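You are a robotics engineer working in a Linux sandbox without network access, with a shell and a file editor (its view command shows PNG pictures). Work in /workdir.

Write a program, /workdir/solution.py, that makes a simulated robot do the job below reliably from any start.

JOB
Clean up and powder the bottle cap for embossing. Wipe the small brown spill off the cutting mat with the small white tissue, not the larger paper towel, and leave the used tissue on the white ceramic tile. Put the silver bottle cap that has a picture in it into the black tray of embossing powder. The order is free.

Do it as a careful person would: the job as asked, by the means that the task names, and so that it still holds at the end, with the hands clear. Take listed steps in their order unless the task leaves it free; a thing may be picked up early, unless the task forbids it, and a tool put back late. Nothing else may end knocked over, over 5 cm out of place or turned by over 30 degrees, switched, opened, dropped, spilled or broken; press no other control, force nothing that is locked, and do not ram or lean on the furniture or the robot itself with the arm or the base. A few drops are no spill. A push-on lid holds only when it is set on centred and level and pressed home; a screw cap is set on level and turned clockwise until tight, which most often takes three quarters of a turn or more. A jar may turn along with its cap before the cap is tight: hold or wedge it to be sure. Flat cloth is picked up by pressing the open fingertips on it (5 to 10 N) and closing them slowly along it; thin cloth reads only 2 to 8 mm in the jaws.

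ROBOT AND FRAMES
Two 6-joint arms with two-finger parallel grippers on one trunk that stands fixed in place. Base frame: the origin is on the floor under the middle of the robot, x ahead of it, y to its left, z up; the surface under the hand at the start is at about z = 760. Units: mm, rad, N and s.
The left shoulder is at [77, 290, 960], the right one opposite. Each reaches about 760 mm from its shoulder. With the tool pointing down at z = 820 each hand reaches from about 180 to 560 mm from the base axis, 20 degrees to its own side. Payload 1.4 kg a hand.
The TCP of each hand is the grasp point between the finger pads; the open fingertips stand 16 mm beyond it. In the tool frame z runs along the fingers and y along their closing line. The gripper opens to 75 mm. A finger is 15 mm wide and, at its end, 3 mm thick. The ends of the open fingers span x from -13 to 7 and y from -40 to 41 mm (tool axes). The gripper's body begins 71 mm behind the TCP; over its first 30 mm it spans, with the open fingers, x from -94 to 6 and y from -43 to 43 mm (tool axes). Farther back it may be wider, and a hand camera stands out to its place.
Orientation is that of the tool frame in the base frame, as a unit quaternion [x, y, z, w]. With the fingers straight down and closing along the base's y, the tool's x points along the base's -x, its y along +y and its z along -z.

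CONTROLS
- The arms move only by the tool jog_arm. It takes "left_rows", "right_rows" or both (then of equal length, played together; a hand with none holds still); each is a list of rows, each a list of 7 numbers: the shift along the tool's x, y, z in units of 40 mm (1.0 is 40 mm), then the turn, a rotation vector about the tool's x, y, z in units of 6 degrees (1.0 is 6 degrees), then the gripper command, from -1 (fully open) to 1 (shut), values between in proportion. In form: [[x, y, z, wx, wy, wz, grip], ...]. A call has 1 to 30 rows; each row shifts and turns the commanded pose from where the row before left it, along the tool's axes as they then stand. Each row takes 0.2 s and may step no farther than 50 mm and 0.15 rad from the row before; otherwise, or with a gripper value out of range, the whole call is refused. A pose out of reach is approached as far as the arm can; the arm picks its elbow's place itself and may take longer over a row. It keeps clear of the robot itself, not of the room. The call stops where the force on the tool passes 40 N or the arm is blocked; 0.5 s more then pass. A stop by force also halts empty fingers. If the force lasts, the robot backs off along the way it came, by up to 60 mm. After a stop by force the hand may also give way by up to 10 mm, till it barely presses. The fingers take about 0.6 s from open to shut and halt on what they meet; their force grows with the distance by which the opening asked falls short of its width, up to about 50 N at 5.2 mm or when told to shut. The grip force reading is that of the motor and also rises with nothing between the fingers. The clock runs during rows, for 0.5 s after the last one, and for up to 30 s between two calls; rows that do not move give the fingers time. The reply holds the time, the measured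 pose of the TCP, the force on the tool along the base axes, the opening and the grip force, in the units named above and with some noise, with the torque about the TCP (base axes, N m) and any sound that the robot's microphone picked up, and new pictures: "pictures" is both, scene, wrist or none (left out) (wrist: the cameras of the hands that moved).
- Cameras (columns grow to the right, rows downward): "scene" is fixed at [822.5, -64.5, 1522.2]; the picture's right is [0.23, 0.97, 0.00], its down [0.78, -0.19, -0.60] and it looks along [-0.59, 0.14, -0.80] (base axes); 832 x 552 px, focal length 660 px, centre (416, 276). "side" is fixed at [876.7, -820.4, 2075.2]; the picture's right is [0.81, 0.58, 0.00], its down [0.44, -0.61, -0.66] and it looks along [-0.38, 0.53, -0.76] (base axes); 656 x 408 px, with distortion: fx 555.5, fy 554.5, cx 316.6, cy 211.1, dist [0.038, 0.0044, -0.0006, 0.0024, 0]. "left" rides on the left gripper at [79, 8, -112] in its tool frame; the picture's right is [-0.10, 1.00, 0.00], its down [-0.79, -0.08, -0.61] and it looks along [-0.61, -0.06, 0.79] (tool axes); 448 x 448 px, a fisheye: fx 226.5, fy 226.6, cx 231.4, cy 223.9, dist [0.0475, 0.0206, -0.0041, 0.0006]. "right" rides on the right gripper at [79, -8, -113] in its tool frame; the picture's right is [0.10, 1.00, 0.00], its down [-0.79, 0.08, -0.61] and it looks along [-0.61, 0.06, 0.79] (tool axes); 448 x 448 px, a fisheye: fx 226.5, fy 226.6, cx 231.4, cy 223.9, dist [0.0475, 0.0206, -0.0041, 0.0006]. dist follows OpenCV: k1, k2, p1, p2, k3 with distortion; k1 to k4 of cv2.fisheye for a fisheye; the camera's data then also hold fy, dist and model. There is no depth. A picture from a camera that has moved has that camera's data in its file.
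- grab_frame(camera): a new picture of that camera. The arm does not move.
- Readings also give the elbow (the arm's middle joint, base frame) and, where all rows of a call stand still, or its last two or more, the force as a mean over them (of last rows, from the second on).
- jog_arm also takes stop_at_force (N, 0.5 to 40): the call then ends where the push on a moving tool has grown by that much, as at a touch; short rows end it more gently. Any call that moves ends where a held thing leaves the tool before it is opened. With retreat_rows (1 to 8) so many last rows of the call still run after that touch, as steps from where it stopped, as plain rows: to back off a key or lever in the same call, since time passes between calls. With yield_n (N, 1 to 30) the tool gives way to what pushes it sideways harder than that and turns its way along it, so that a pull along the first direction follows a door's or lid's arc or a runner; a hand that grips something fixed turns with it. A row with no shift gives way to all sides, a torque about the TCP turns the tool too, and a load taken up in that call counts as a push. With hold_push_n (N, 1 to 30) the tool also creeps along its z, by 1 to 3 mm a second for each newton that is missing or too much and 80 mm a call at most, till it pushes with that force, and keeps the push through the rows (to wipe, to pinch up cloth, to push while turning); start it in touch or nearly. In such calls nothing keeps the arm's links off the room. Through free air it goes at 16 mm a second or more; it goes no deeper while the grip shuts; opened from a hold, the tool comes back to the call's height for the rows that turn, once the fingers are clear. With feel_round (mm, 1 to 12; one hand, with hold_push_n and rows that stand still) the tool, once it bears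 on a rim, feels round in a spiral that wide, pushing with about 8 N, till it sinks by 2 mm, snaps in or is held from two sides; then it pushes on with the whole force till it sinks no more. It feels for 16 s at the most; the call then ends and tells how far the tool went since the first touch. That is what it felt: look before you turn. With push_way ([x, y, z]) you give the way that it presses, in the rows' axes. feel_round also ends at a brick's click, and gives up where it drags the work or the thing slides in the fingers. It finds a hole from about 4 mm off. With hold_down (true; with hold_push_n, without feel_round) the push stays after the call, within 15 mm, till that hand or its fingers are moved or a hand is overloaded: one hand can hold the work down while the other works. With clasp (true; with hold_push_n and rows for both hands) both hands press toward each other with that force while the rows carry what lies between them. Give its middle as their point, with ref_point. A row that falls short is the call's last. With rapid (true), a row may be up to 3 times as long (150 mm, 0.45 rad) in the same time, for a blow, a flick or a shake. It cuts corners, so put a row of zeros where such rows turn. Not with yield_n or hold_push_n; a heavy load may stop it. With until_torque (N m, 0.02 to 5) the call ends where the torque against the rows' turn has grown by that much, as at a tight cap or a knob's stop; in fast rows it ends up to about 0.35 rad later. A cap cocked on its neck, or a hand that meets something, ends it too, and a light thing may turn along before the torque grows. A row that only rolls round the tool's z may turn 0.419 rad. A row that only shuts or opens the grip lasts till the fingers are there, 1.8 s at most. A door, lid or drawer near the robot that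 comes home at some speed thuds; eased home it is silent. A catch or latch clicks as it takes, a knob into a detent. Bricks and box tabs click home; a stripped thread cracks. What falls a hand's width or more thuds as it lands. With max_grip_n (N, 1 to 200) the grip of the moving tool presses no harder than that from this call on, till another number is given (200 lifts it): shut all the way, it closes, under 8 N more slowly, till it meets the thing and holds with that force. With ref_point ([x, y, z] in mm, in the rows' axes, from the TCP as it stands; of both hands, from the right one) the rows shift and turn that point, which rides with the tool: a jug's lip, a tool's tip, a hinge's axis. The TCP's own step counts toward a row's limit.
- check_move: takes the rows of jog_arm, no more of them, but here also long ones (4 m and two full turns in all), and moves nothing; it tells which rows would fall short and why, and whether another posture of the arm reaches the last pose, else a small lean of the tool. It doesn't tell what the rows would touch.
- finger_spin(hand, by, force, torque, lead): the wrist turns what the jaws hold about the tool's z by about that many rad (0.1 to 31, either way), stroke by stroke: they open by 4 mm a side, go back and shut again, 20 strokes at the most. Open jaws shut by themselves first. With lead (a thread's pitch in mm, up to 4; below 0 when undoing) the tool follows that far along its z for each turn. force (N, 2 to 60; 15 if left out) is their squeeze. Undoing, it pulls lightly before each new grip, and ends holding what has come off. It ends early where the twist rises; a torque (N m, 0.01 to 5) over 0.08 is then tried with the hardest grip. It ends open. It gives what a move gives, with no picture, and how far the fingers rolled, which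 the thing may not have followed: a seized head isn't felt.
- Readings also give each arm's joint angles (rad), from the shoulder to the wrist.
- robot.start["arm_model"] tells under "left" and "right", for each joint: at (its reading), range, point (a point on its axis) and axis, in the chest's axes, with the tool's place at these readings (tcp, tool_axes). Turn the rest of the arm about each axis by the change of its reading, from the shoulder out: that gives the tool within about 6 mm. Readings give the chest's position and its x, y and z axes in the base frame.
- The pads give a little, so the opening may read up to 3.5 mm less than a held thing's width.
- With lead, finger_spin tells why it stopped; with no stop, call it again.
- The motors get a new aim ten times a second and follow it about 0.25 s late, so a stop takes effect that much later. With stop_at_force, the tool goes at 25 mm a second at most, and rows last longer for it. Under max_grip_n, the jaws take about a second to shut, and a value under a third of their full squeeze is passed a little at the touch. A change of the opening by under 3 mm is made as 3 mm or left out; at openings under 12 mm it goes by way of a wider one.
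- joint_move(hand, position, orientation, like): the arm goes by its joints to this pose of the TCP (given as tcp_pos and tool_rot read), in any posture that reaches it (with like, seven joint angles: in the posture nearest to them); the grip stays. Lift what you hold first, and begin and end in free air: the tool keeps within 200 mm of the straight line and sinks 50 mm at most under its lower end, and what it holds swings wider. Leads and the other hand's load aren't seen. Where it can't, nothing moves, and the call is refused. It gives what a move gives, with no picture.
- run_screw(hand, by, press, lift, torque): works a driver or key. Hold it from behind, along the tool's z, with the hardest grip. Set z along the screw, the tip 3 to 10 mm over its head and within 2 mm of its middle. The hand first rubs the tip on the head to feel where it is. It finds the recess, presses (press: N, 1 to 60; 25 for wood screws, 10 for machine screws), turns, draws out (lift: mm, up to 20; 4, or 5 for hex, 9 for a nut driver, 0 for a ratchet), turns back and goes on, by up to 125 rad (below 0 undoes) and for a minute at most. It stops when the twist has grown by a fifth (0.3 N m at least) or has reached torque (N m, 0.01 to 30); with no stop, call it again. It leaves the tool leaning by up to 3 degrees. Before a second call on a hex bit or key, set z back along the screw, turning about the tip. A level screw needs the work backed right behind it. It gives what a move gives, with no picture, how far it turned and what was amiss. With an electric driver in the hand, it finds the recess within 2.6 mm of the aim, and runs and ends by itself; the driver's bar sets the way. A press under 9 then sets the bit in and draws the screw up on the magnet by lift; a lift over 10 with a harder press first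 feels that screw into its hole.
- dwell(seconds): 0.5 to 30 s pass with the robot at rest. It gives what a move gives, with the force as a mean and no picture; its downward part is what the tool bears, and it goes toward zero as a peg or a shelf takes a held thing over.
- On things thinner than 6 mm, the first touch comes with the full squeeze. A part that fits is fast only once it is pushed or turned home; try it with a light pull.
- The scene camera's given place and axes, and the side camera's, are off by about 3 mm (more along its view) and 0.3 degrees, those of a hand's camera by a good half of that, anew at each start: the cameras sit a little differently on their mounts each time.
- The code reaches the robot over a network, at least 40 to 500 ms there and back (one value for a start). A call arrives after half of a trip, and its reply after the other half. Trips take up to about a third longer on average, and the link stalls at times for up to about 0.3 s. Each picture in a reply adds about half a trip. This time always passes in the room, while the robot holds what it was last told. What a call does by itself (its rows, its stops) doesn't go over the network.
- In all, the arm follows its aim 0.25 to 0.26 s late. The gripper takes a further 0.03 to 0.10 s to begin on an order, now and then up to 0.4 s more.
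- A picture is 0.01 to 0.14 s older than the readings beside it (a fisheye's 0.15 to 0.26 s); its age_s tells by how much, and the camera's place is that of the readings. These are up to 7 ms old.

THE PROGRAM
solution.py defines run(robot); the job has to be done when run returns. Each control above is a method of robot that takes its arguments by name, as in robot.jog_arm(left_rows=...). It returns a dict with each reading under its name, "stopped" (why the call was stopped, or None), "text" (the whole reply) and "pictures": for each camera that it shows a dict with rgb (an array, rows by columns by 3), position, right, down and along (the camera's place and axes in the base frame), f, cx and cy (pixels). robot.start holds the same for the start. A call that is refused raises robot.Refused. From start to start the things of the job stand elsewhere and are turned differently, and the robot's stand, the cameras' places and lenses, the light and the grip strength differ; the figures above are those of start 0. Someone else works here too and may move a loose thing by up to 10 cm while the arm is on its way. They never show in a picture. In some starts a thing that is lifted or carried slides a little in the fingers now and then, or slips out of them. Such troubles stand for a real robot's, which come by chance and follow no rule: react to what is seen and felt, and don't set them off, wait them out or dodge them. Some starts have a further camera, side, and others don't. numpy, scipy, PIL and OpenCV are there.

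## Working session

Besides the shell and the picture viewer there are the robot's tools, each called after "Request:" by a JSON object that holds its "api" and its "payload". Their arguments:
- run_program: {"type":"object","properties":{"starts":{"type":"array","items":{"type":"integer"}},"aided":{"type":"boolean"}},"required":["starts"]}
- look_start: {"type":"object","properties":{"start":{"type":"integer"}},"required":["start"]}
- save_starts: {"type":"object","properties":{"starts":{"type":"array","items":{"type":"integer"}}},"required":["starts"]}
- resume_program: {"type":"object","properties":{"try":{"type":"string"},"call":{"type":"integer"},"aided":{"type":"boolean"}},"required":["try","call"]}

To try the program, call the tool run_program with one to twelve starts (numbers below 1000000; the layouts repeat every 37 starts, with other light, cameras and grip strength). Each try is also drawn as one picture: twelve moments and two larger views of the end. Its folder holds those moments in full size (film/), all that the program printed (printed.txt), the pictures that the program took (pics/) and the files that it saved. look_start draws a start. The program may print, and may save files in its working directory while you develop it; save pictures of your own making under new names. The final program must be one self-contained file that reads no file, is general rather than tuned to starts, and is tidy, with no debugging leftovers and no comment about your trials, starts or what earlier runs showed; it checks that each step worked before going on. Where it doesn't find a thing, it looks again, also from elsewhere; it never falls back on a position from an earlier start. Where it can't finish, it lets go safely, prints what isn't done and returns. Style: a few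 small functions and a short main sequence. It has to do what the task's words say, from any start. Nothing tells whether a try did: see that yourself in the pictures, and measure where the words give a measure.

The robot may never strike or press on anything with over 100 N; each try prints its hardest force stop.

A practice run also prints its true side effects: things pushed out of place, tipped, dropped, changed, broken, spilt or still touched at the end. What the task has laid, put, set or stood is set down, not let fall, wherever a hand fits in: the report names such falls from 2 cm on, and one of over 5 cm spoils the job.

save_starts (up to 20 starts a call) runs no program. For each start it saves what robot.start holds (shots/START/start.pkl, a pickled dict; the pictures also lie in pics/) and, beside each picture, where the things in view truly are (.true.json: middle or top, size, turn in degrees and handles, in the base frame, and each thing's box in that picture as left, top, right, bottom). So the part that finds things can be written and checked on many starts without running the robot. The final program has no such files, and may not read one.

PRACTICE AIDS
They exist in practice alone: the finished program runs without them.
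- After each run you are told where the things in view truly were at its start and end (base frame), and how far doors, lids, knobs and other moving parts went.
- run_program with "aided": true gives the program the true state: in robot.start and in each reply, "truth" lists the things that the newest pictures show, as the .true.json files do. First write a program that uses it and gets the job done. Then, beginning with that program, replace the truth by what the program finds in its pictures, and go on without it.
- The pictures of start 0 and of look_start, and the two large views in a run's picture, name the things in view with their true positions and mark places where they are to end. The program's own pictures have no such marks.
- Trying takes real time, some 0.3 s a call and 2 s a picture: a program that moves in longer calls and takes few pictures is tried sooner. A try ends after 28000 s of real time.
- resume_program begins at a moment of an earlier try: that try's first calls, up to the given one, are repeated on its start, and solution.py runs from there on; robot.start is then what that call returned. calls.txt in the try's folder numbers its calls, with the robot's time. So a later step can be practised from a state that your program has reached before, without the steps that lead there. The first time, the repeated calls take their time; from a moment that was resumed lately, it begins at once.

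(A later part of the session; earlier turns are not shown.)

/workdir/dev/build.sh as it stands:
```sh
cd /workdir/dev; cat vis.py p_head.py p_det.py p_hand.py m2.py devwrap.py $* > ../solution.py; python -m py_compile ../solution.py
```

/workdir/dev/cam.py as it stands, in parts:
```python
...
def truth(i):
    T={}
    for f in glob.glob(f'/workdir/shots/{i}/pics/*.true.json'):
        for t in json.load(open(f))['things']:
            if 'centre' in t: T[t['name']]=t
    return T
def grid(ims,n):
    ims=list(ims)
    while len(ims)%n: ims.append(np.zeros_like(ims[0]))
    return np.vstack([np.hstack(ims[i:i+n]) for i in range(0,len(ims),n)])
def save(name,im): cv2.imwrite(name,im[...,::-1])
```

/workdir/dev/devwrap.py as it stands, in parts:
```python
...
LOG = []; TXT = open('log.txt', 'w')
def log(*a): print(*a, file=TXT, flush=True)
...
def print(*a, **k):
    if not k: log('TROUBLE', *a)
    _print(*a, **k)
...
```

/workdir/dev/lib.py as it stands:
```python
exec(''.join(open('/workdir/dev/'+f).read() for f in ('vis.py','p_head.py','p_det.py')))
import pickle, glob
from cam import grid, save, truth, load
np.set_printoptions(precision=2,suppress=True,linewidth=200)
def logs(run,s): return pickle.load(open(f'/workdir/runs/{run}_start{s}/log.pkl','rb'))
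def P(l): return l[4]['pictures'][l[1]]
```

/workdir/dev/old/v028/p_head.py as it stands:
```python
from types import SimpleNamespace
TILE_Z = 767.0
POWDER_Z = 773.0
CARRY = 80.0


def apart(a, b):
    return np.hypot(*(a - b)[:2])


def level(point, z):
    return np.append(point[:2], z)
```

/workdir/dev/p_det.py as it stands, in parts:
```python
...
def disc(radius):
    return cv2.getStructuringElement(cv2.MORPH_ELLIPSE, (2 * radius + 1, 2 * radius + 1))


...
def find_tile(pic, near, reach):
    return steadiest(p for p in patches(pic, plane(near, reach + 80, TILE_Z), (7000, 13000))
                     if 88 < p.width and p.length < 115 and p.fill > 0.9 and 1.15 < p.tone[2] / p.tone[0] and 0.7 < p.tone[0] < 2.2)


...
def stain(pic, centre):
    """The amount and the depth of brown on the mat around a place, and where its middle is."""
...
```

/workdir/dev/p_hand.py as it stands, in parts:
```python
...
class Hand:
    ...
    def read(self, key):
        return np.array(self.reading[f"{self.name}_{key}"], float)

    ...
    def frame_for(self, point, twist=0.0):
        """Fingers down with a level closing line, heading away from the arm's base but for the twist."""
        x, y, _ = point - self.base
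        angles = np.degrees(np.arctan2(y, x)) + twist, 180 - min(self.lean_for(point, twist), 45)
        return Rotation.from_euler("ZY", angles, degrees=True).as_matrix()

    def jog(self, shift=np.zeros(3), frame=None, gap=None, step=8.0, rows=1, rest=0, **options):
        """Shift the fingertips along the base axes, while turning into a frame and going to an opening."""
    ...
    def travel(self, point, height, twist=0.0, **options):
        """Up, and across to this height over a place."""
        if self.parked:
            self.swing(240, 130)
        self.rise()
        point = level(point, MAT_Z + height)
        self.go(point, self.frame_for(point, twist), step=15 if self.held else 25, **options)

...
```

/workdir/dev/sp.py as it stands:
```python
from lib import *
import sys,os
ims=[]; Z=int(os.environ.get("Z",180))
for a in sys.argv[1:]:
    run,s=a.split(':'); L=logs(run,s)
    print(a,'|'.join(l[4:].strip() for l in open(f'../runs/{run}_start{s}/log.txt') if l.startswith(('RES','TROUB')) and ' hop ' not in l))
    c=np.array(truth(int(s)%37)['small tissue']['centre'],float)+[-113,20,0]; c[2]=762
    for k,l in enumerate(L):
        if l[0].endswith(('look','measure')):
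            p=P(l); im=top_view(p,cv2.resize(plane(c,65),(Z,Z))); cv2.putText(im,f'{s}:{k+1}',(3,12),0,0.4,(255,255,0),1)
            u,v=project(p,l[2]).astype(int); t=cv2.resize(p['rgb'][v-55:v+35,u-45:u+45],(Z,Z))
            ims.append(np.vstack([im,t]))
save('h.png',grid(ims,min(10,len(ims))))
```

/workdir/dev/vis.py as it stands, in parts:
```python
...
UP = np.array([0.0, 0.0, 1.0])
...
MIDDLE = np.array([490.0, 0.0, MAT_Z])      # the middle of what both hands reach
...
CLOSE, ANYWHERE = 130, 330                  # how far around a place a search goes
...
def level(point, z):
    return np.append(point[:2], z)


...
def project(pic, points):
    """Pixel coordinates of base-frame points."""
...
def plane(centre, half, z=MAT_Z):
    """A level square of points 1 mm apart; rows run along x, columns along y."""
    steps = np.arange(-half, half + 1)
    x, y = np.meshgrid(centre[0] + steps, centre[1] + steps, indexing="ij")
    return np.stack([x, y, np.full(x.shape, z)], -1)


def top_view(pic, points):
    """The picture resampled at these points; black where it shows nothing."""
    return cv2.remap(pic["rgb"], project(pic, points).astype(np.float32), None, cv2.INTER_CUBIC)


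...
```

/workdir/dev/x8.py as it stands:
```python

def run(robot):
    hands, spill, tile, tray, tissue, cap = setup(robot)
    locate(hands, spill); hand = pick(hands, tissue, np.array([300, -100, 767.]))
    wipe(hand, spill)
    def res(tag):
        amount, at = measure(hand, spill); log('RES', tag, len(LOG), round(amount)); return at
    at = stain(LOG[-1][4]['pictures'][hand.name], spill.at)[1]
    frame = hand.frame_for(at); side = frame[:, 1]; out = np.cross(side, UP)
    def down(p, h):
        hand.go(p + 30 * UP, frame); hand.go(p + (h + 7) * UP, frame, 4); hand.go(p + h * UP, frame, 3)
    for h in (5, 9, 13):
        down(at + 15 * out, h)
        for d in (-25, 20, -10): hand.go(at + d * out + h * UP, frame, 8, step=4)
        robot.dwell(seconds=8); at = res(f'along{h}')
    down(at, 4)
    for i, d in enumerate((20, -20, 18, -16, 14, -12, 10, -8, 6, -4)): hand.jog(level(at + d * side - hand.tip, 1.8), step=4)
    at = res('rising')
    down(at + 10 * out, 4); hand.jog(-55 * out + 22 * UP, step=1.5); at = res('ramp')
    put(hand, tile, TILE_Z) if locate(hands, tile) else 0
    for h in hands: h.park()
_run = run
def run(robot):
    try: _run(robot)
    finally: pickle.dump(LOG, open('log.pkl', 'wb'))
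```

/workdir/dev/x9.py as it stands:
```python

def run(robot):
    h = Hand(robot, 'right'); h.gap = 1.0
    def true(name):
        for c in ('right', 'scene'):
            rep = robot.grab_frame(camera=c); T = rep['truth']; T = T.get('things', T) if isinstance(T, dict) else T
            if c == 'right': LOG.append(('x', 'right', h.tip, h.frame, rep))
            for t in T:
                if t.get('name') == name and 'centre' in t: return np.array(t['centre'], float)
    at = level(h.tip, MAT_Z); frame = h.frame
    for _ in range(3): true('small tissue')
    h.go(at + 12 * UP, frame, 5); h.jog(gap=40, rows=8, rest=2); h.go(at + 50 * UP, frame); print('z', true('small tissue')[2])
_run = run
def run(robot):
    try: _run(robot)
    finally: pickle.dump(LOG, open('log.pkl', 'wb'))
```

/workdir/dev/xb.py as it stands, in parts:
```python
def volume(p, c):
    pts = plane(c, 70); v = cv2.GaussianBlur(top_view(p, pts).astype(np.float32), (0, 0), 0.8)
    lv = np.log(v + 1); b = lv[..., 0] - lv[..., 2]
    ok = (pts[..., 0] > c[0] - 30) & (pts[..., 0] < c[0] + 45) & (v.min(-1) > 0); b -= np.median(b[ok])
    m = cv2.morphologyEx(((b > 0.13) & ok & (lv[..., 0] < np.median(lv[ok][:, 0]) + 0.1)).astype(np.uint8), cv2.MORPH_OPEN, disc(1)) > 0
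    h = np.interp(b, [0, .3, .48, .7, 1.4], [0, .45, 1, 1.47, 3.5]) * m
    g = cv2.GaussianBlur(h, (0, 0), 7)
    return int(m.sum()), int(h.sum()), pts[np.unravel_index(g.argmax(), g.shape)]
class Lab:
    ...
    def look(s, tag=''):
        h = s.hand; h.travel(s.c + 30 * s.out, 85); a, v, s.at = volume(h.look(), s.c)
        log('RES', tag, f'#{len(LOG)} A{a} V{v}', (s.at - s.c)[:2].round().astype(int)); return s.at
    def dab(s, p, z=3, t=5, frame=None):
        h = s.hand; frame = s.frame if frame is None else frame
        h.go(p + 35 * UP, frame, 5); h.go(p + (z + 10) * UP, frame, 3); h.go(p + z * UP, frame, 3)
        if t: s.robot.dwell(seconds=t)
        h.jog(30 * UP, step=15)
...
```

View /workdir/dev/h.png

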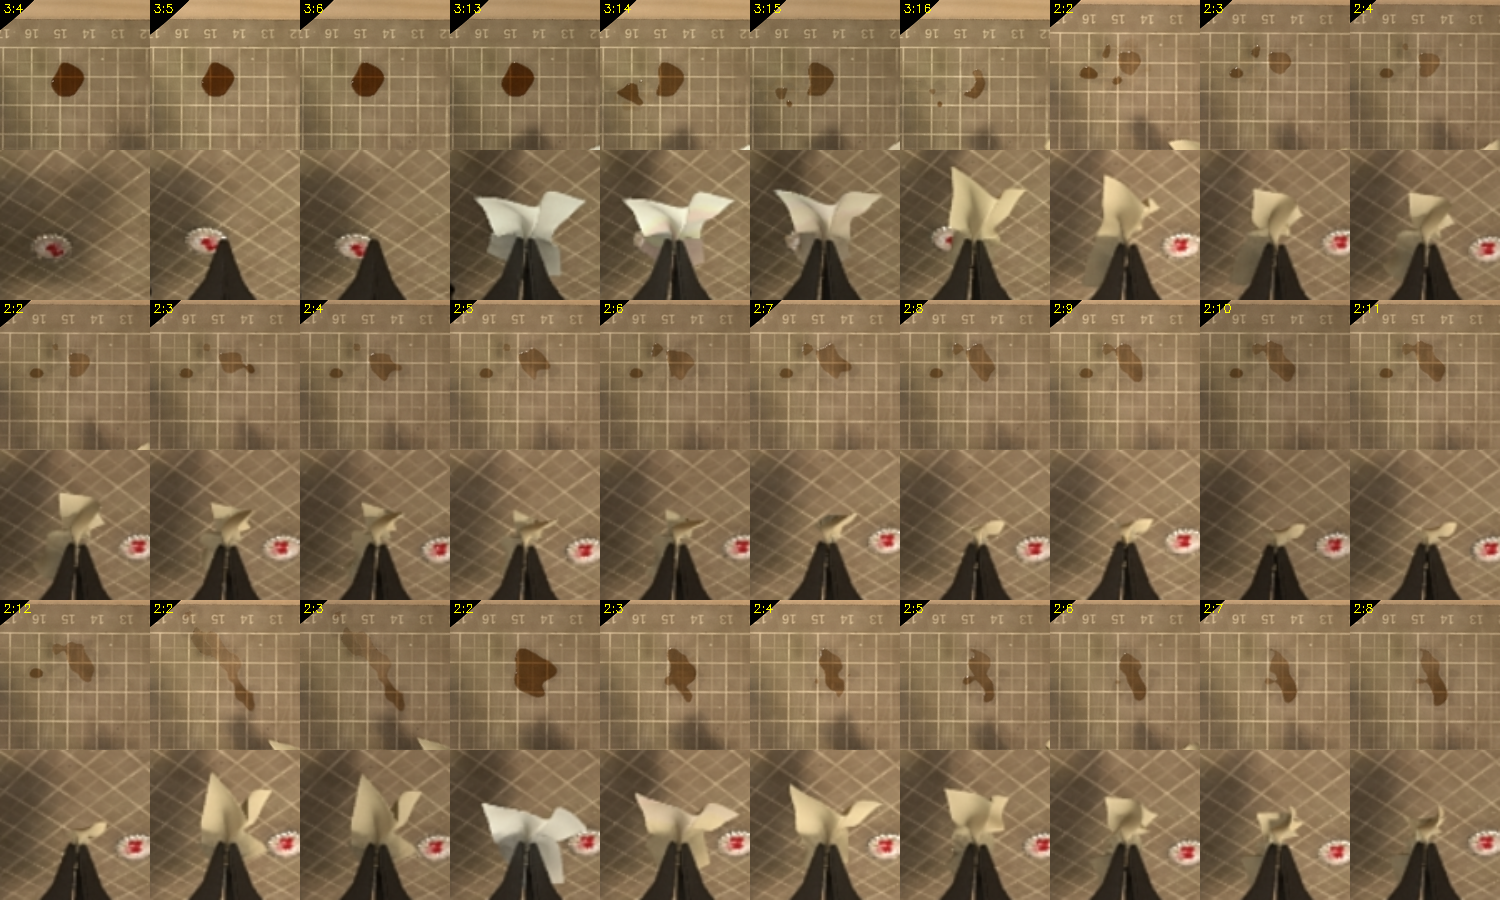

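```bash
cd /workdir/dev; Z=150 python sp.py 046:2 047:3 048:2 053:2 054:2; cat x14b.py; echo; cat x10.py; grep -n "hop\|dab" x8.py x9.py x7.py| head -20
```

```text
046:2 4 691 1.31|11 676 1.25|dab 22 0|12 672 1.24|dab 18 0|13 687 1.26|dab 15 0|14 691 1.25|dab 13 0|15 682 1.25|dab 11 0|16 685 1.28|dab 9 0|17 451 0.71|dab 7 0|18 303 0.52|dab 5 0|19 247 0.47|dab 4 1|20 152 0.47|dab 3 3|21 177 0.46|dab 3 10|22 189 0.46|dab 3 30|23 180 0.42|dab 2 30|24 180 0.42
047:3 start #2 A261 V160 [6 6]|-s20 #3 A372 V188 [  6 -10]|+s20 #4 A351 V181 [ 5 -8]|+o20 #5 A323 V152 [  6 -14]|-o20 #6 A335 V149 [  5 -14]|mid #7 A321 V163 [  7 -15]
048:2 start #2 A666 V1690 [0 0]|-45 #3 A763 V1491 [ 0 -1]|-35 #4 A603 V867 [-1  1]|mid #5 A554 V343 [-1  3]|mid #6 A483 V288 [-1  4]
053:2 laid #5 A76 V68 [-4 -1]|soaked #6 A68 V62 [-4 -2]
054:2 aside #3 A405 V291 [-2 -1]|pinched #4 A360 V325 [-5  2]|dab #5 A460 V316 [-6  1]
@finish
def run(robot):
    b = Lab(robot, '046', 2); h = b.hand; h.held = None; h.gap = 24; F = h.frame; Y = np.array([0, 1., 0]); c = np.array([438., -26, 762])
    for z in (30, 14, 6): h.go(c + z * UP, b.frame, 4)
    h.press(14); robot.dwell(seconds=10); h.look(False)
    for _ in range(2): h.jog(-32 * Y + [10, 0, -6], step=3)
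    c = level(h.tip, 762); h.jog(30 * UP); b.look('aside')
    for z in (30, 14, 6): h.go(c + z * UP, b.frame, 4)
    h.press(18); h.jog(gap=1, rows=8, rest=3); h.jog(35 * UP); b.look('pinched')
    b.dab(b.at, 3, 10); b.look('dab')

@finish
def run(robot):
    h = Hand(robot, 'right'); h.gap = 40.0
    frame = h.frame_for(h.tip); at = level(h.tip, TILE_Z); side = frame[:, 1]; out = np.cross(side, UP)
    for sign in (1, -1, 1, -1):
        z = true(robot, h); log('RES', z); print('z', z)
        if z is not None and z[2] < 780: return
        rolled = Rotation.from_rotvec(-sign * 0.35 * out).as_matrix() @ frame
        h.go(at + 14 * sign * side + 22 * UP, rolled, 6, gap=12)
        h.go(at + 8 * UP, rolled, 4)
        true(robot, h)
        h.press(8)
        true(robot, h)
        h.jog(-sign * 18 * rolled[:, 1] - 8 * UP, gap=48, rows=9, rest=2)
        true(robot, h)
        h.jog(22 * UP); h.go(at + 45 * UP, frame, 8)
    print('z', true(robot, h))
```

View /workdir/dev/h.png

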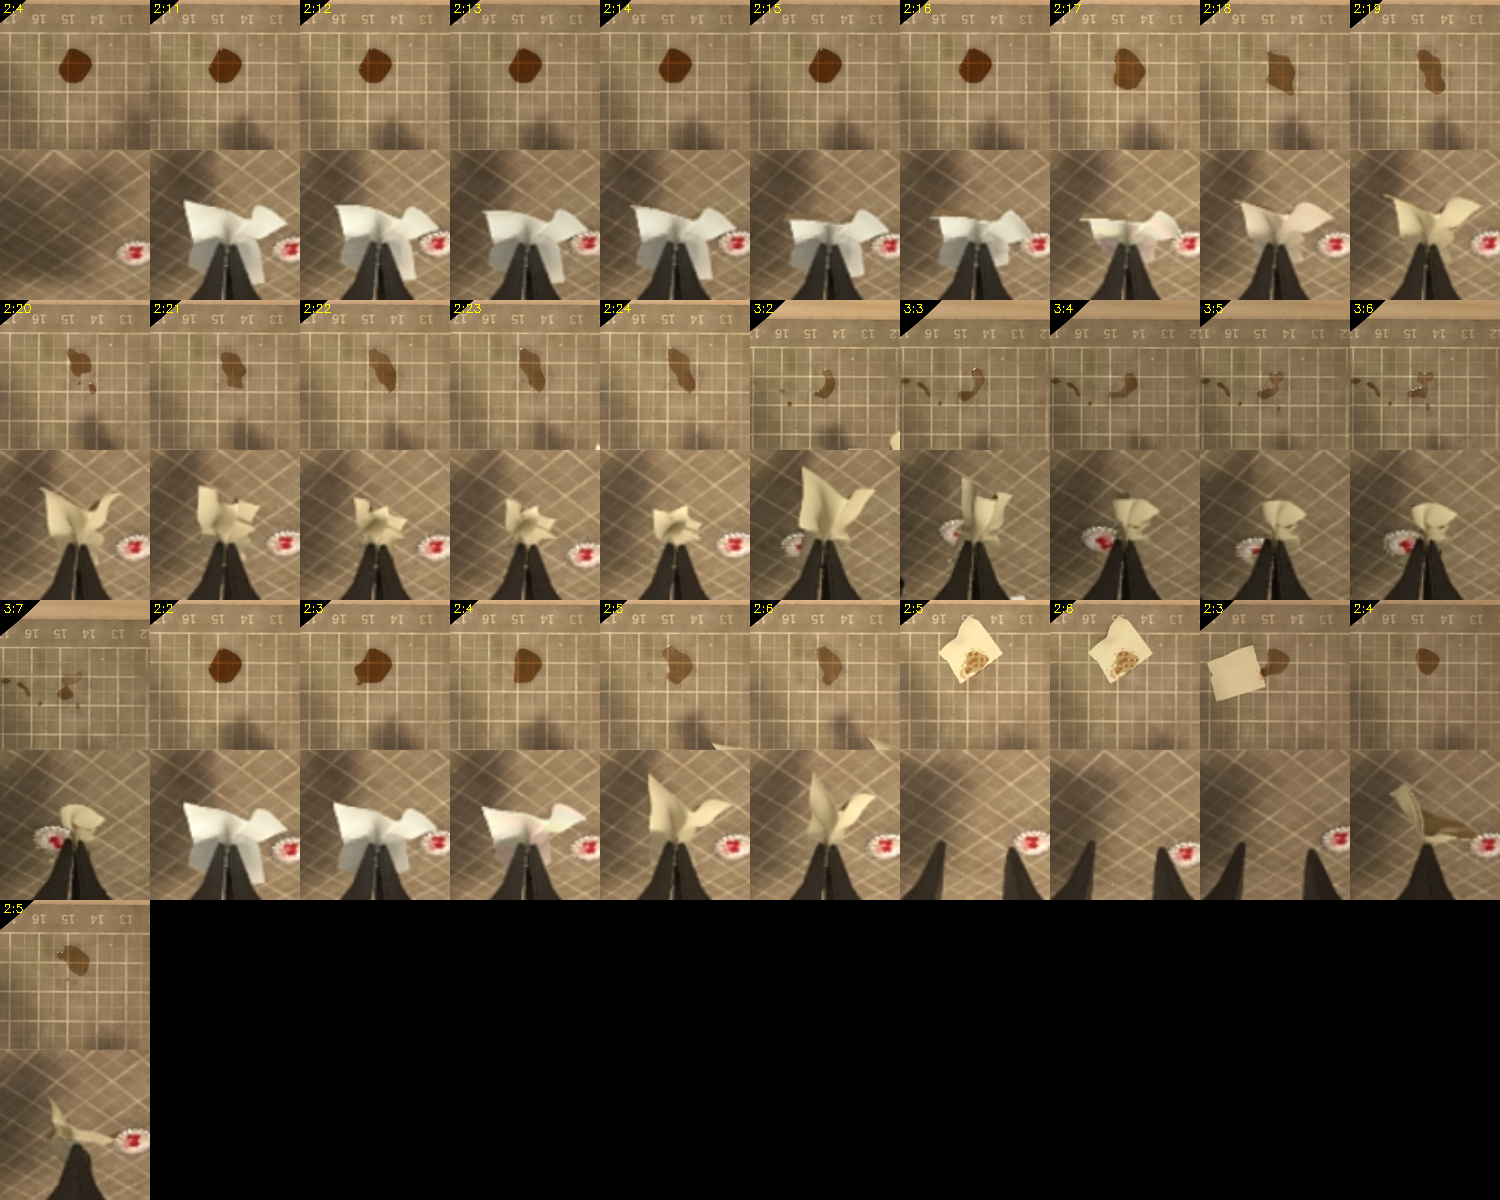

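```bash
cd /workdir/dev; cat > t59.py <<'E'
from lib import *
c=np.array([452.,-19,762])
def lv(run,s,k):
    p=P(logs(run,s)[k-1]); v=top_view(p,plane(c+[10,0,0],75)).astype(np.float32)
    l=np.log(cv2.GaussianBlur(v,(0,0),1.3)+1); return l[...,0]-l[...,2]
ref=lv('048',2,2); out=[]
ref[cv2.dilate((ref>np.median(ref)+0.3).astype(np.uint8),disc(4))>0]=np.nan
fill=np.nanmedian(ref[45:90,50:100]); ref=np.nan_to_num(ref,nan=fill)
for run,k in (('049',2),('049',3),('049',4),('050',3),('050',6),('050',12),('048',6),('051',3)):
    d=lv(run,2,k)-ref; d-=np.median(d[40:120])
    w=d[42:110,25:125]
    print(run,k,'sum all %.0f  faint(<.13) %.0f  visible %.0f'%(w.sum(),w[w<0.13].sum(),w[w>=0.13].sum()))
    im=cv2.applyColorMap(np.clip((d+0.05)/0.3*255,0,255).astype(np.uint8),cv2.COLORMAP_TURBO)
    im=cv2.resize(im[20:130],None,fx=2,fy=2); cv2.putText(im,f'{run}:{k}',(3,14),0,0.5,(255,255,255),1); out.append(im[...,::-1])
save('h.png',grid(out,4))
E
python t59.py; python - <<'E'
import sys; sys.path.insert(0,'/workdir/dev')
import os; os.chdir('/workdir/dev')
from lib import *
L=logs('055',117)
for k,l in enumerate(L):
    if l[0]=='pick/locate' and k>15: print(k+1, stain(P(l),np.array([455.,-13,762]))[0], end=' ')
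E
```

```text
049 2 sum all 208  faint(<.13) 44  visible 164
049 3 sum all 139  faint(<.13) 24  visible 115
049 4 sum all 121  faint(<.13) 17  visible 104
050 3 sum all 145  faint(<.13) 21  visible 124
050 6 sum all 177  faint(<.13) 20  visible 157
050 12 sum all 192  faint(<.13) 22  visible 170
048 6 sum all 178  faint(<.13) 12  visible 166
051 3 sum all 195  faint(<.13) 33  visible 163
23 [182.1    0.39] 29 [182.56   0.39] 35 [183.27   0.39] 41 [178.49   0.38] 47 [185.35   0.4 ] 53 [180.3    0.39] 59 [182.56   0.39] 65 [183.65   0.39] 71 [179.88   0.39] 77 [182.11   0.39] 
```

View /workdir/dev/h.png

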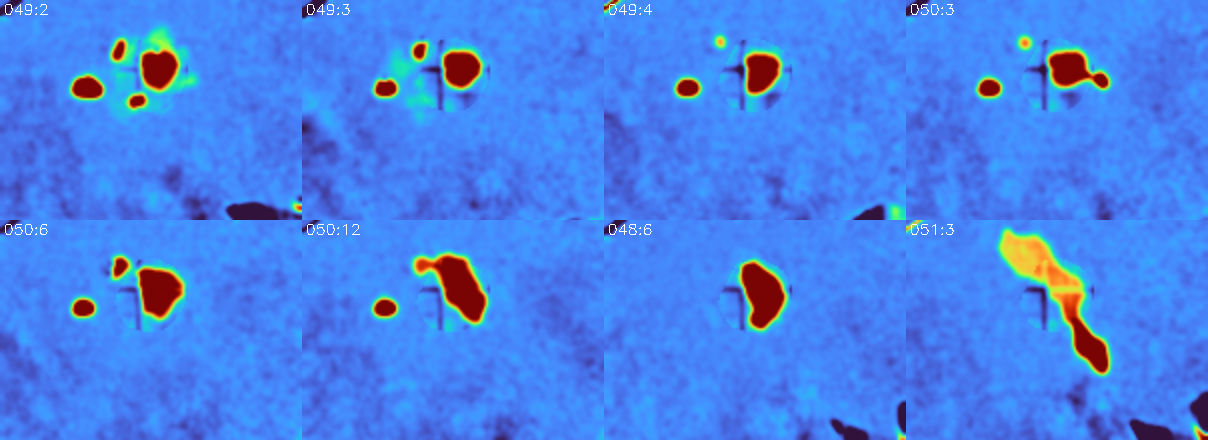

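```bash
cd /workdir/dev; cat > t60.py <<'E'
from lib import *
rows=[]
for run,s,ks in (('046',2,range(15,25)),('048',2,range(2,7)),('052',2,range(2,9)),('049',2,(2,3,4)),('050',2,(2,3,4,6,9,12)),('051',2,(2,3))):
    L=logs(run,s); c=np.array([452.,-19,762])
    for k in ks:
        l=L[k-1]; p=P(l)
        v=top_view(p,plane(c+[5,0,0],60)).astype(np.float32); lv=np.log(cv2.GaussianBlur(v,(0,0),0.8)+1)
        b=lv[...,0]-lv[...,2]; mat=np.median(b[30:100]); b=(b-mat)[28:100]
        m=cv2.morphologyEx((b>0.13).astype(np.uint8),cv2.MORPH_OPEN,disc(1))>0
        g=lv[28:100,:,1]; g=np.median(g)-g
        u,w=project(p,l[2]).astype(int); t=p['rgb'][w-55:w+25,u-42:u+30].astype(np.float32)
        matv=np.median(p['rgb'][w-110:w-60,u-40:u+40].reshape(-1,3),0)
        lt=np.log(t+1); rb=lt[...,0]-lt[...,2]; gb=lt[...,1]-lt[...,2]
        ok=(t.max(-1)<215)&(t[...,2]>1.25*matv[2])&(lt[...,0]-lt[...,1]<0.25)
        ok=cv2.erode(ok.astype(np.uint8),np.ones((3,3)))>0
        hi=cv2.erode((t[...,2]>1.6*matv[2]).astype(np.uint8),np.ones((3,3)))>0
        print(run,k,'A %4d  b %.2f g %.2f sum %3.0f | tint %.3f (n %d) mat %.2f'%(m.sum(),np.median(b[m]),np.median(g[m]),b[m].sum(),np.median(rb[ok]),ok.sum(),mat), np.percentile(t[hi],80,axis=0) if hi.any() else '')
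E
python t60.py
```

```text
046 15 A  676  b 1.26 g 0.99 sum 727 | tint 0.182 (n 215) mat 0.48 [231. 226. 202.]
046 16 A  672  b 1.25 g 1.00 sum 727 | tint 0.188 (n 172) mat 0.48 [237. 232. 208.]
046 17 A  769  b 0.68 g 0.65 sum 466 | tint 0.295 (n 105) mat 0.48 [247.6 230.6 202. ]
046 18 A  696  b 0.50 g 0.52 sum 313 | tint 0.326 (n 127) mat 0.48 [237. 214. 177.]
046 19 A  611  b 0.46 g 0.48 sum 254 | tint 0.407 (n 70) mat 0.48 [237. 217. 167.]
046 20 A  397  b 0.43 g 0.48 sum 155 | tint 0.409 (n 60) mat 0.48 [235.  213.  163.4]
046 21 A  481  b 0.40 g 0.47 sum 183 | tint 0.407 (n 46) mat 0.47 [236. 216. 168.]
046 22 A  529  b 0.37 g 0.44 sum 194 | tint 0.398 (n 13) mat 0.47 [255. 234. 183.]
046 23 A  519  b 0.37 g 0.46 sum 185 | tint 0.396 (n 9) mat 0.47 [254.  234.8 182. ]
046 24 A  537  b 0.35 g 0.45 sum 186 | tint 0.379 (n 2) mat 0.47 [255.  241.  187.2]
048 2 A  670  b 1.22 g 0.98 sum 706 | tint 0.182 (n 205) mat 0.48 [249. 243. 218.]
048 3 A  763  b 0.98 g 0.82 sum 650 | tint 0.196 (n 185) mat 0.48 [249. 244. 219.]
048 4 A  603  b 0.76 g 0.70 sum 404 | tint 0.286 (n 44) mat 0.48 [254. 241. 211.]
048 5 A  549  b 0.38 g 0.39 sum 191 | tint 0.403 (n 17) mat 0.47 [251. 231. 177.]
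048 6 A  485  b 0.37 g 0.41 sum 164 | tint 0.413 (n 14) mat 0.47 [255.  236.2 181. ]
052 2 A 1098  b 0.74 g 0.69 sum 727 | tint 0.185 (n 534) mat 0.49 [221. 213. 189.]
052 3 A  728  b 0.45 g 0.51 sum 308 | tint 0.337 (n 168) mat 0.49 [227. 203. 162.]
052 4 A  535  b 0.38 g 0.47 sum 197 | tint 0.408 (n 55) mat 0.49 [241. 216. 166.]
052 5 A  585  b 0.30 g 0.37 sum 170 | tint 0.408 (n 107) mat 0.49 [223.6 199.  152. ]
052 6 A  526  b 0.36 g 0.44 sum 184 | tint 0.397 (n 50) mat 0.49 [225. 202. 155.]
052 7 A  577  b 0.33 g 0.41 sum 188 | tint 0.384 (n 15) mat 0.48 [229. 201. 149.]
052 8 A  575  b 0.32 g 0.40 sum 191 | tint 0.368 (n 9) mat 0.49 
049 2 A  529  b 0.29 g 0.31 sum 170 | tint 0.424 (n 82) mat 0.49 [239. 214. 163.]
049 3 A  414  b 0.29 g 0.31 sum 121 | tint 0.396 (n 102) mat 0.49 [223. 199. 154.]
049 4 A  384  b 0.28 g 0.27 sum 108 | tint 0.386 (n 107) mat 0.49 [216.  195.  149.8]
050 2 A  382  b 0.28 g 0.27 sum 108 | tint 0.386 (n 114) mat 0.49 [213.4 192.4 149. ]
050 3 A  440  b 0.29 g 0.30 sum 129 | tint 0.391 (n 58) mat 0.49 [222.6 196.  147.2]
050 4 A  497  b 0.31 g 0.34 sum 151 | tint 0.398 (n 39) mat 0.49 
050 6 A  555  b 0.30 g 0.34 sum 164 | tint 0.379 (n 11) mat 0.49 
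050 9 A  613  b 0.28 g 0.32 sum 170 | tint 0.408 (n 1) mat 0.48 [244.2 217.  165.2]
050 12 A  680  b 0.28 g 0.31 sum 187 | tint 0.394 (n 26) mat 0.49 [230. 205. 155.]
051 2 A  661  b 0.18 g 0.22 sum 156 | tint 0.410 (n 107) mat 0.49 [238.  212.  162.4]
051 3 A  692  b 0.18 g 0.22 sum 166 | tint 0.396 (n 423) mat 0.49 [208. 185. 141.]
```

```bash
cd /workdir/dev; cat x14.py | head -20; grep -E "RES|look at" ../runs/053_start2/log.txt | cut -c1-120; grep -n "gap" ../runs/055_start112/log.txt | sed -n 38,46p | cut -c1-170; cat > t61.py <<'E'
from lib import *
c=np.array([452.,-19,762]); out=[]
for run,k in (('053',4),('053',5),('053',6),('054',2),('054',3)):
    p=P(logs(run,2)[k-1]); out.append(top_view(p,cv2.resize(plane(c,42),(300,300))))
save('h.png',grid(out,5))
E
python t61.py
```

```text
@finish
def run(robot):
    b = Lab(robot, '046', START); b.look('start')
    for name, d in (('-s', -b.side), ('+s', b.side), ('+o', b.out), ('-o', -b.out)):
        for r in (RADII):
            b.dab(b.at + r * d, 3, 6); b.look(f'{name}{r}')
    b.dab(b.at, 3, 20); b.look('mid')
#1  r __init__            look at [556.4 -37.5 762.5] [27.6 26.2  0.1] match 0.92 0.00 err [-7.2  0.9  0.8] [ 1.2 -0.6 -
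#2  r                     look at [539.7 -28.8 762.6] [26.2 32.  -1.3] match 0.92 0.00 err [-7.2  0.9  0.8] [ 1.2 -0.6 -
#3  r                     look at [490.3 -17.3 762.1] [26.3 32.8 -0.6] match 0.92 0.00 err [-7.2  0.9  0.8] [ 1.2 -0.6 -
#4  r                     look at [448.5 -16.1 761.9] [26.1 34.  -0.4] match 0.92 0.00 err [-7.2  0.9  0.8] [ 1.2 -0.6 -
#5  r look                look at [465.3   3.  854. ] [36.1 21.3 -0.6] match 0.88 0.00 err [-9.   2.1 -0. ] [ 0.9 -0.8 -
RES laid #5 A76 V68 [-4 -1]
#6  r look                look at [468.6  -0.5 846.6] [36.4 20.3 -0.2] match 0.88 0.00 err [-8.9  2.1 -0.2] [ 0.9 -0.9 -
RES soaked #6 A68 V62 [-4 -2]
52:    r clean_up/wipe       t=114 at [431.7  -0.4 769.4] [36.2 19.8  0.1] off [-0.5 -2.5 -1.6] F [ 0.1 -1.7 -2.1] gap 1.4 55.9 
53:    r clean_up/wipe       t=118 at [460.5 -37.2 772.1] [35.7 20.  -0.1] off [-1.1  1.1  1.1] F [-0.6  0.4 -2.5] gap 1.4 56.3 
54:    r clean_up/wipe       t=121 at [434.1   1.6 772.7] [36.1 20.2  0.2] off [ 2.  -0.5  1.7] F [-3.1 -4.9  0.2] gap 1.4 56.0 
55:    r clean_up/wipe       t=124 at [461.7 -34.6 772.8] [35.6 20.5 -0. ] off [0.1 3.7 1.8] F [-3.7 -1.1 -0.6] gap 1.4 55.8 
56:    r clean_up/wipe       t=125 at [461.6 -36.6 773.4] [36.2 20.2 -0.1] off [0.  1.7 2.4] F [-2.4 -0.1 -1.1] gap 1.4 55.9 
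57:    r clean_up/wipe       t=127 at [451.1 -19.6 773.4] [36.6 20.4  0.3] off [ 4.2 -1.6  2.4] F [-1.9 -1.3 -0.3] gap 1.4 55.9 
58:    r clean_up/wipe       t=127 at [449.1 -17.1 773.7] [36.5 20.3 -0.1] off [2.3 0.9 2.7] F [2.7 0.8 0.1] gap 1.4 55.7 
59:    r clean_up/wipe       t=128 at [447.3 -17.4 769.5] [36.  20.3 -0.1] off [0.5 0.7 4.5] F [1.6 0.2 0.5] gap 1.4 55.9 
60:    r clean_up/wipe       t=129 at [446.1 -17.8 765.7] [36.  20.1  0. ] off [-0.8  0.2  0.7] F [-1.2 -1.4  1.2] gap 1.4 55.2 
```

View /workdir/dev/h.png

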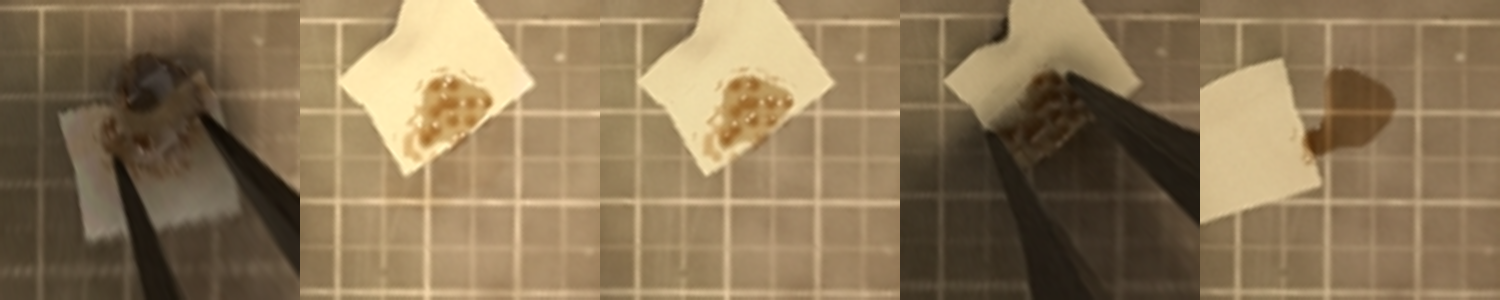

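```bash
cd /workdir/dev; cat xa.py | head -30; python - <<'E'
s=open('xb.py').read()
s=s.replace("h = np.interp(b, [0, .3, .48, .7, 1.4], [0, .45, 1, 1.47, 3.5]) * m","h = b * m")
open('xb.py','w').write(s)
E
cat > x15.py <<'E'
@finish
def run(robot):
    b = Lab(robot, '046', 2); h = b.hand; h.held = None
    h.jog(gap=0, rows=2, rest=4, max_grip_n=3); log('RES grip', h.read('finger_gap'), h.read('gripper_force'))
    for z, t in ((6, 6), (6, 6), (5, 10), (4, 10), (3, 10)):
        b.dab(b.at, z, t); b.look(f'z{z} F{h.read("gripper_force")}')
E
sh build.sh xa.py xb.py x15.py
```

```text
def true(robot, h, name='small tissue'):
    for c in (h.name, 'scene'):
        rep = robot.grab_frame(camera=c); T = rep['truth']; T = T.get('things', T) if isinstance(T, dict) else T
        if c == h.name: LOG.append(('x', h.name, h.tip, h.frame, rep))
        for t in T:
            if t.get('name') == name and 'centre' in t: return np.array(t['centre'], float)
def finish(f):
    def run(robot):
        try: f(robot)
        finally: pickle.dump(LOG, open('log.pkl', 'wb'))
    return run
```

Request:
{"api": "resume_program", "payload": {"try": "046_start2", "call": 36}}

```text
start 2: the program ran to its end; ended at 223 s after 60 calls; force stops 0; side effects: wipe is still touched; picture: runs/056_start2/film.png
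truly, at the start (base frame, mm): small tissue middle [565.0, -39.0, 763.0], its own corners [[529.0, -29.0, 762.0], [546.0, -71.0, 762.0], [601.0, -49.0, 762.0], [585.0, -7.0, 762.0]], 100% lying open; ceramic tile top [300.0, -100.0, 767.0], turned -93.0 degrees; picture bottle cap middle [526.0, 105.0, 764.0], turned -98.0 degrees; powder tray middle [482.0, 269.0, 783.0], turned -158.0 degrees; ceramic tile middle [300.0, -100.0, 763.0], turned -90.0 degrees; circle punch middle [583.0, -193.0, 787.0], turned 78.0 degrees; punch lever middle [588.0, -222.0, 797.0], turned to -0.0 degrees (shut 0.0, open 14.0); teaspoon middle [502.0, 470.0, 768.0], turned 0.0 degrees
truly, at the end (base frame, mm): small tissue middle [475.0, 1.0, 843.0], its own corners [[450.0, 7.0, 840.0], [462.0, -19.0, 836.0], [496.0, 7.0, 835.0], [486.0, 23.0, 835.0]], 45% lying open; ceramic tile top [300.0, -100.0, 767.0], turned -93.0 degrees; picture bottle cap middle [526.0, 105.0, 764.0], turned -98.0 degrees; powder tray middle [482.0, 269.0, 783.0], turned -158.0 degrees; ink pad lid middle [662.0, 2.0, 775.0], turned 59.0 degrees; embossing ink pad middle [662.0, 2.0, 768.0], turned 59.0 degrees; ceramic tile middle [300.0, -100.0, 763.0], turned -90.0 degrees; circle punch middle [583.0, -193.0, 787.0], turned 78.0 degrees; cutting mat middle [701.0, 0.0, 761.0], turned -90.0 degrees; punch lever middle [588.0, -222.0, 797.0], turned to -0.0 degrees (shut 0.0, open 14.0); lighter safety switch middle [728.0, -73.0, 772.0], slid to 0.0 (shut 0.0, open 5.0); blank bottle cap middle [637.0, -222.0, 776.0], turned -90.0 degrees; utility lighter middle [802.0, -78.0, 772.0], turned -90.0 degrees; wooden block middle [670.0, -236.0, 768.0], turned -12.0 degrees; paper towel middle [779.0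, -30.0, 762.0], its own corners [[796.0, 50.0, 762.0], [704.0, -64.0, 762.0], [762.0, -110.0, 762.0], [853.0, 4.0, 762.0]], 100% lying open; lighter trigger middle [773.0, -84.0, 773.0], slid to -0.0 (shut 0.0, open 8.0)
truly, parts that move: punch lever turns from 0 (shut) to 14 (open) degrees: -0 at the start, -0 to -0 on the way, -0 at the end; lighter safety switch slides from 0 (shut) to 5 (open) mm: 0 at the start, 0 to 0 on the way, 0 at the end; lighter trigger slides from 0 (shut) to 8 (open) mm: -0 at the start, -0 to -0 on the way, -0 at the end
```

```bash
cd /workdir/dev; Z=150 python sp.py 056:2
```

```text
056:2 grip 1.8 7.1|z6 F6.4 #2 A775 V411 [4 4]|z6 F7.4 #3 A711 V316 [6 7]|z5 F7.1 #4 A424 V173 [ 6 10]|z4 F7.3 #5 A465 V178 [ 8 12]|z3 F7.4 #6 A473 V179 [ 8 10]
```

```bash
cd /workdir/dev; cat > t62.py <<'E'
from lib import *
out=[]
for run,s,k in (('046',3,14),('046',3,16),('047',3,3),('049',2,2),('049',2,3),('049',2,4),('046',2,20),('048',2,6),('056',2,4),('056',2,6)):
    l=logs(run,s)[k-1]; p=P(l); u,v=project(p,l[2]).astype(int)
    im=cv2.resize(p['rgb'][v-55:v+25,u-40:u+40],(280,280),interpolation=cv2.INTER_CUBIC); cv2.putText(im,f'{run}_{s}:{k}',(3,14),0,0.5,(255,255,0),1); out.append(im)
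save('h.png',grid(out,5))
E
python t62.py
```

```text
(no output)
```

View /workdir/dev/h.png

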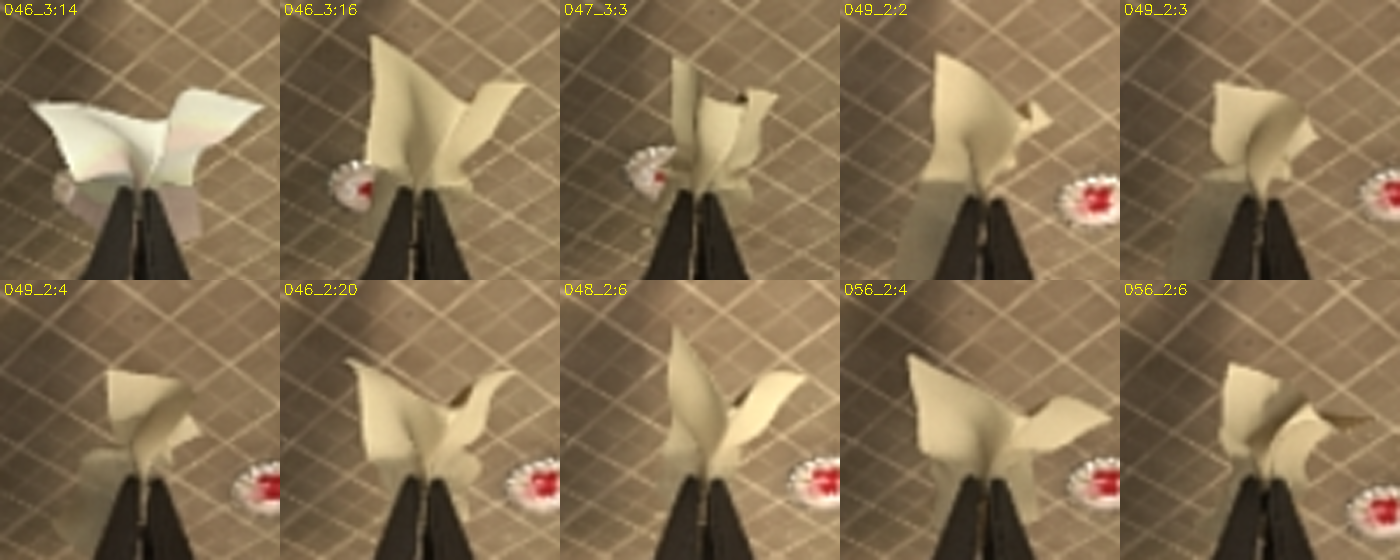

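```bash
cd /workdir/dev; tail -3 ../runs/049_start2/calls.txt | cut -c1-120; cat x11.py; cat > x16.py <<'E'
def tile_trip(b, tile):
    h = b.hand; h.travel(tile, 60); f = h.frame_for(tile)
    for d in (-10, 10):
        b.dab(tile + d * f[:, 1], 3, 3, f)
    h.travel(tile + 30 * np.cross(f[:, 1], UP), 85); p = h.look(False); LOG[-1] = ('tilelook',) + LOG[-1][1:]
@finish
def run(robot):
    b = Lab(robot, '046', 2); h = b.hand; h.held = None
    tile = find_tile(h.chart, MIDDLE, ANYWHERE).at
    b.look('start')
    for i in range(3):
        tile_trip(b, tile)
        h.travel(b.c, 60)
        b.dab(b.at, 3, 5); b.look(f'trip{i}')
        b.dab(b.at + (-1) ** i * 10 * b.side, 3, 5); b.look(f'side{i}')
E
sh build.sh xa.py xb.py x16.py
```

```text
75 172.7 s jog_arm
76 173.9 s jog_arm
77 174.3 s grab_frame
@finish
def run(robot):
    hands, spill, tile, tray, tissue, cap = setup(robot)
    locate(hands, spill); home = level(spill.at + [0, -80, 0], MAT_Z)
    hand = hands[1]; hands[0].park()
    rng = np.random.default_rng(int(abs(hand.chart['position'][0]) * 10))
    auto = hand.lean_for
    def grip(at, lean, lead, squeeze):
        hand.lean_for = lambda p, t=0: max(lean, 0.225 * (hand.reach(p) - 455))
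        frame = hand.frame_for(at); out = np.cross(frame[:, 1], UP)
        hand.go(level(at, MAT_Z + 60), frame, 8, gap=45, step=15)
        hand.go(level(at, MAT_Z + 34), frame, 8)
        f = find_cap(hand.look(), at, 60)
        if not f: raise Trouble('gone')
        at = level(f.at, MAT_Z); aim = at - lead * out
        hand.go(aim + 18 * UP, frame, 8); hand.go(aim + 7 * UP, frame, 3); hand.press(14)
        real = (at - hand.tip) @ out
        info = ['lean %.0f' % angles(hand.frame)[1], 'lead %.1f' % real, 'z %.1f' % (hand.tip[2] - MAT_Z), 'sq', squeeze]
        try:
            hand.jog(gap=0, rows=14, rest=3, max_grip_n=4)
            hand.held = cap
            info += ['close', hand.read('finger_gap'), hand.read('gripper_force')]
            if squeeze > 4:
                hand.jog(rest=4, max_grip_n=squeeze); info += ['firm', hand.read('finger_gap'), hand.read('gripper_force')]
            hand.jog(24 * UP); hand.go(level(home, MAT_Z + 35), hand.frame_for(home), step=12); info += ['up', hand.read('finger_gap'), hand.read('gripper_force')]
            for d in (-50, 50): hand.jog(d * out + 15 * UP, step=25)
            for d in (50, -50): hand.jog(d * frame[:, 1] - 15 * UP, step=25)
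            info += ['OK', hand.read('finger_gap'), hand.read('gripper_force')]
            frame = hand.frame_for(home)
            hand.go(home + 12 * UP, frame, 6); hand.go(home + 2 * UP, frame, 4); hand.held = None; hand.jog(gap=48, rows=4, rest=2); at = home
        except Trouble as e: info += ['LOST']; hand.held = None; at = level(hand.tip, MAT_Z)
        log('RES', *info); return at
    at = locate(hands, cap).at; hands[0].park(); hand.travel(at, 80)
    for i in range(22):
        lean = (3, 10, 20, 30)[i % 4]
        lead = rng.uniform(*{3: (0, 13), 10: (0, 11), 20: (-1, 6), 30: (-1, 4)}[lean])
        try: at = grip(at, lean, lead, (4, 12, 30)[i % 3])
        except Trouble as e:
            log('RES', e); hand.lean_for = auto; hand.held = None
            cap.at = at; at = locate(hands, cap).at; hands[0].park(); hand.travel(at, 80)
```

Request:
{"api": "resume_program", "payload": {"try": "049_start2", "call": 77}}

```text
start 2: the program ran to its end; ended at 398 s after 120 calls; force stops 0; side effects: wipe is still touched; picture: runs/057_start2/film.png
truly, at the start (base frame, mm): small tissue middle [565.0, -39.0, 763.0], its own corners [[529.0, -29.0, 762.0], [546.0, -71.0, 762.0], [601.0, -49.0, 762.0], [585.0, -7.0, 762.0]], 100% lying open; ceramic tile top [300.0, -100.0, 767.0], turned -93.0 degrees; picture bottle cap middle [526.0, 105.0, 764.0], turned -98.0 degrees; powder tray middle [482.0, 269.0, 783.0], turned -158.0 degrees; ceramic tile middle [300.0, -100.0, 763.0], turned -90.0 degrees; circle punch middle [583.0, -193.0, 787.0], turned 78.0 degrees; punch lever middle [588.0, -222.0, 797.0], turned to -0.0 degrees (shut 0.0, open 14.0); teaspoon middle [502.0, 470.0, 768.0], turned 0.0 degrees
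truly, at the end (base frame, mm): small tissue middle [480.0, 4.0, 850.0], its own corners [[472.0, 6.0, 846.0], [476.0, -8.0, 846.0], [494.0, 10.0, 846.0], [495.0, 14.0, 846.0]], 22% lying open; ceramic tile top [300.0, -100.0, 767.0], turned -93.0 degrees; picture bottle cap middle [526.0, 105.0, 764.0], turned -98.0 degrees; powder tray middle [482.0, 269.0, 783.0], turned -158.0 degrees; ink pad lid middle [662.0, 2.0, 775.0], turned 59.0 degrees; embossing ink pad middle [662.0, 2.0, 768.0], turned 59.0 degrees; ceramic tile middle [300.0, -100.0, 763.0], turned -90.0 degrees; circle punch middle [583.0, -193.0, 787.0], turned 78.0 degrees; cutting mat middle [701.0, 0.0, 761.0], turned -90.0 degrees; punch lever middle [588.0, -222.0, 797.0], turned to -0.0 degrees (shut 0.0, open 14.0); lighter safety switch middle [728.0, -73.0, 772.0], slid to 0.0 (shut 0.0, open 5.0); blank bottle cap middle [637.0, -222.0, 776.0], turned -90.0 degrees; utility lighter middle [802.0, -78.0, 772.0], turned -90.0 degrees; wooden block middle [670.0, -236.0, 768.0], turned -12.0 degrees; paper towel middle [779.0, -30.0, 762.0], its own corners [[796.0, 50.0, 762.0], [704.0, -64.0, 762.0], [762.0, -110.0, 762.0], [853.0, 4.0, 762.0]], 100% lying open; lighter trigger middle [773.0, -84.0, 773.0], slid to -0.0 (shut 0.0, open 8.0)
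truly, parts that move: punch lever turns from 0 (shut) to 14 (open) degrees: -0 at the start, -0 to -0 on the way, -0 at the end; tweezers leaf turns from 0 (shut) to 5 (open) degrees: -0 at the start, -0 to -0 on the way, -0 at the end; heat tool switch slides from 0 (shut) to 12 (open) mm: 0 at the start, 0 to 0 on the way, 0 at the end; lighter safety switch slides from 0 (shut) to 5 (open) mm: 0 at the start, 0 to 0 on the way, 0 at the end; lighter trigger slides from 0 (shut) to 8 (open) mm: -0 at the start, -0 to -0 on the way, -0 at the end
```

```bash
cd /workdir/dev; cat > sq.py <<'E'
from lib import *
import sys,os
ims=[]; Z=int(os.environ.get("Z",130))
for a in sys.argv[1:]:
    run,s=a.split(':'); L=logs(run,s)
    print(a,'|'.join(l[4:].strip() for l in open(f'../runs/{run}_start{s}/log.txt') if l.startswith(('RES','TROUB')) and ' hop ' not in l))
    T=truth(int(s)%37); c=np.array(T['small tissue']['centre'],float)+[-113,20,0]; c[2]=762
    for k,l in enumerate(L):
        if l[0].endswith(('look','measure')):
            cc=level(np.array(T['ceramic tile']['centre'],float),767) if l[0]=='tilelook' else c
            p=P(l); im=top_view(p,cv2.resize(plane(cc,60,cc[2]),(Z,Z))); cv2.putText(im,f'{run}:{k+1}',(3,12),0,0.4,(255,255,0),1)
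            u,v=project(p,l[2]).astype(int); t=cv2.resize(p['rgb'][v-55:v+20,u-45:u+45],(Z,Z*5//6))
            ims.append(np.vstack([im,t]))
save('h.png',grid(ims,min(10,len(ims))))
E
python sq.py 057:2
```

```text
057:2 start #2 A383 V109 [-2  3]|trip0 #4 A360 V101 [-3  3]|side0 #5 A389 V107 [-3  4]|trip1 #7 A398 V104 [-4  2]|side1 #8 A458 V124 [-8 -2]|trip2 #10 A493 V130 [-7 -1]|side2 #11 A579 V152 [-7  2]
```

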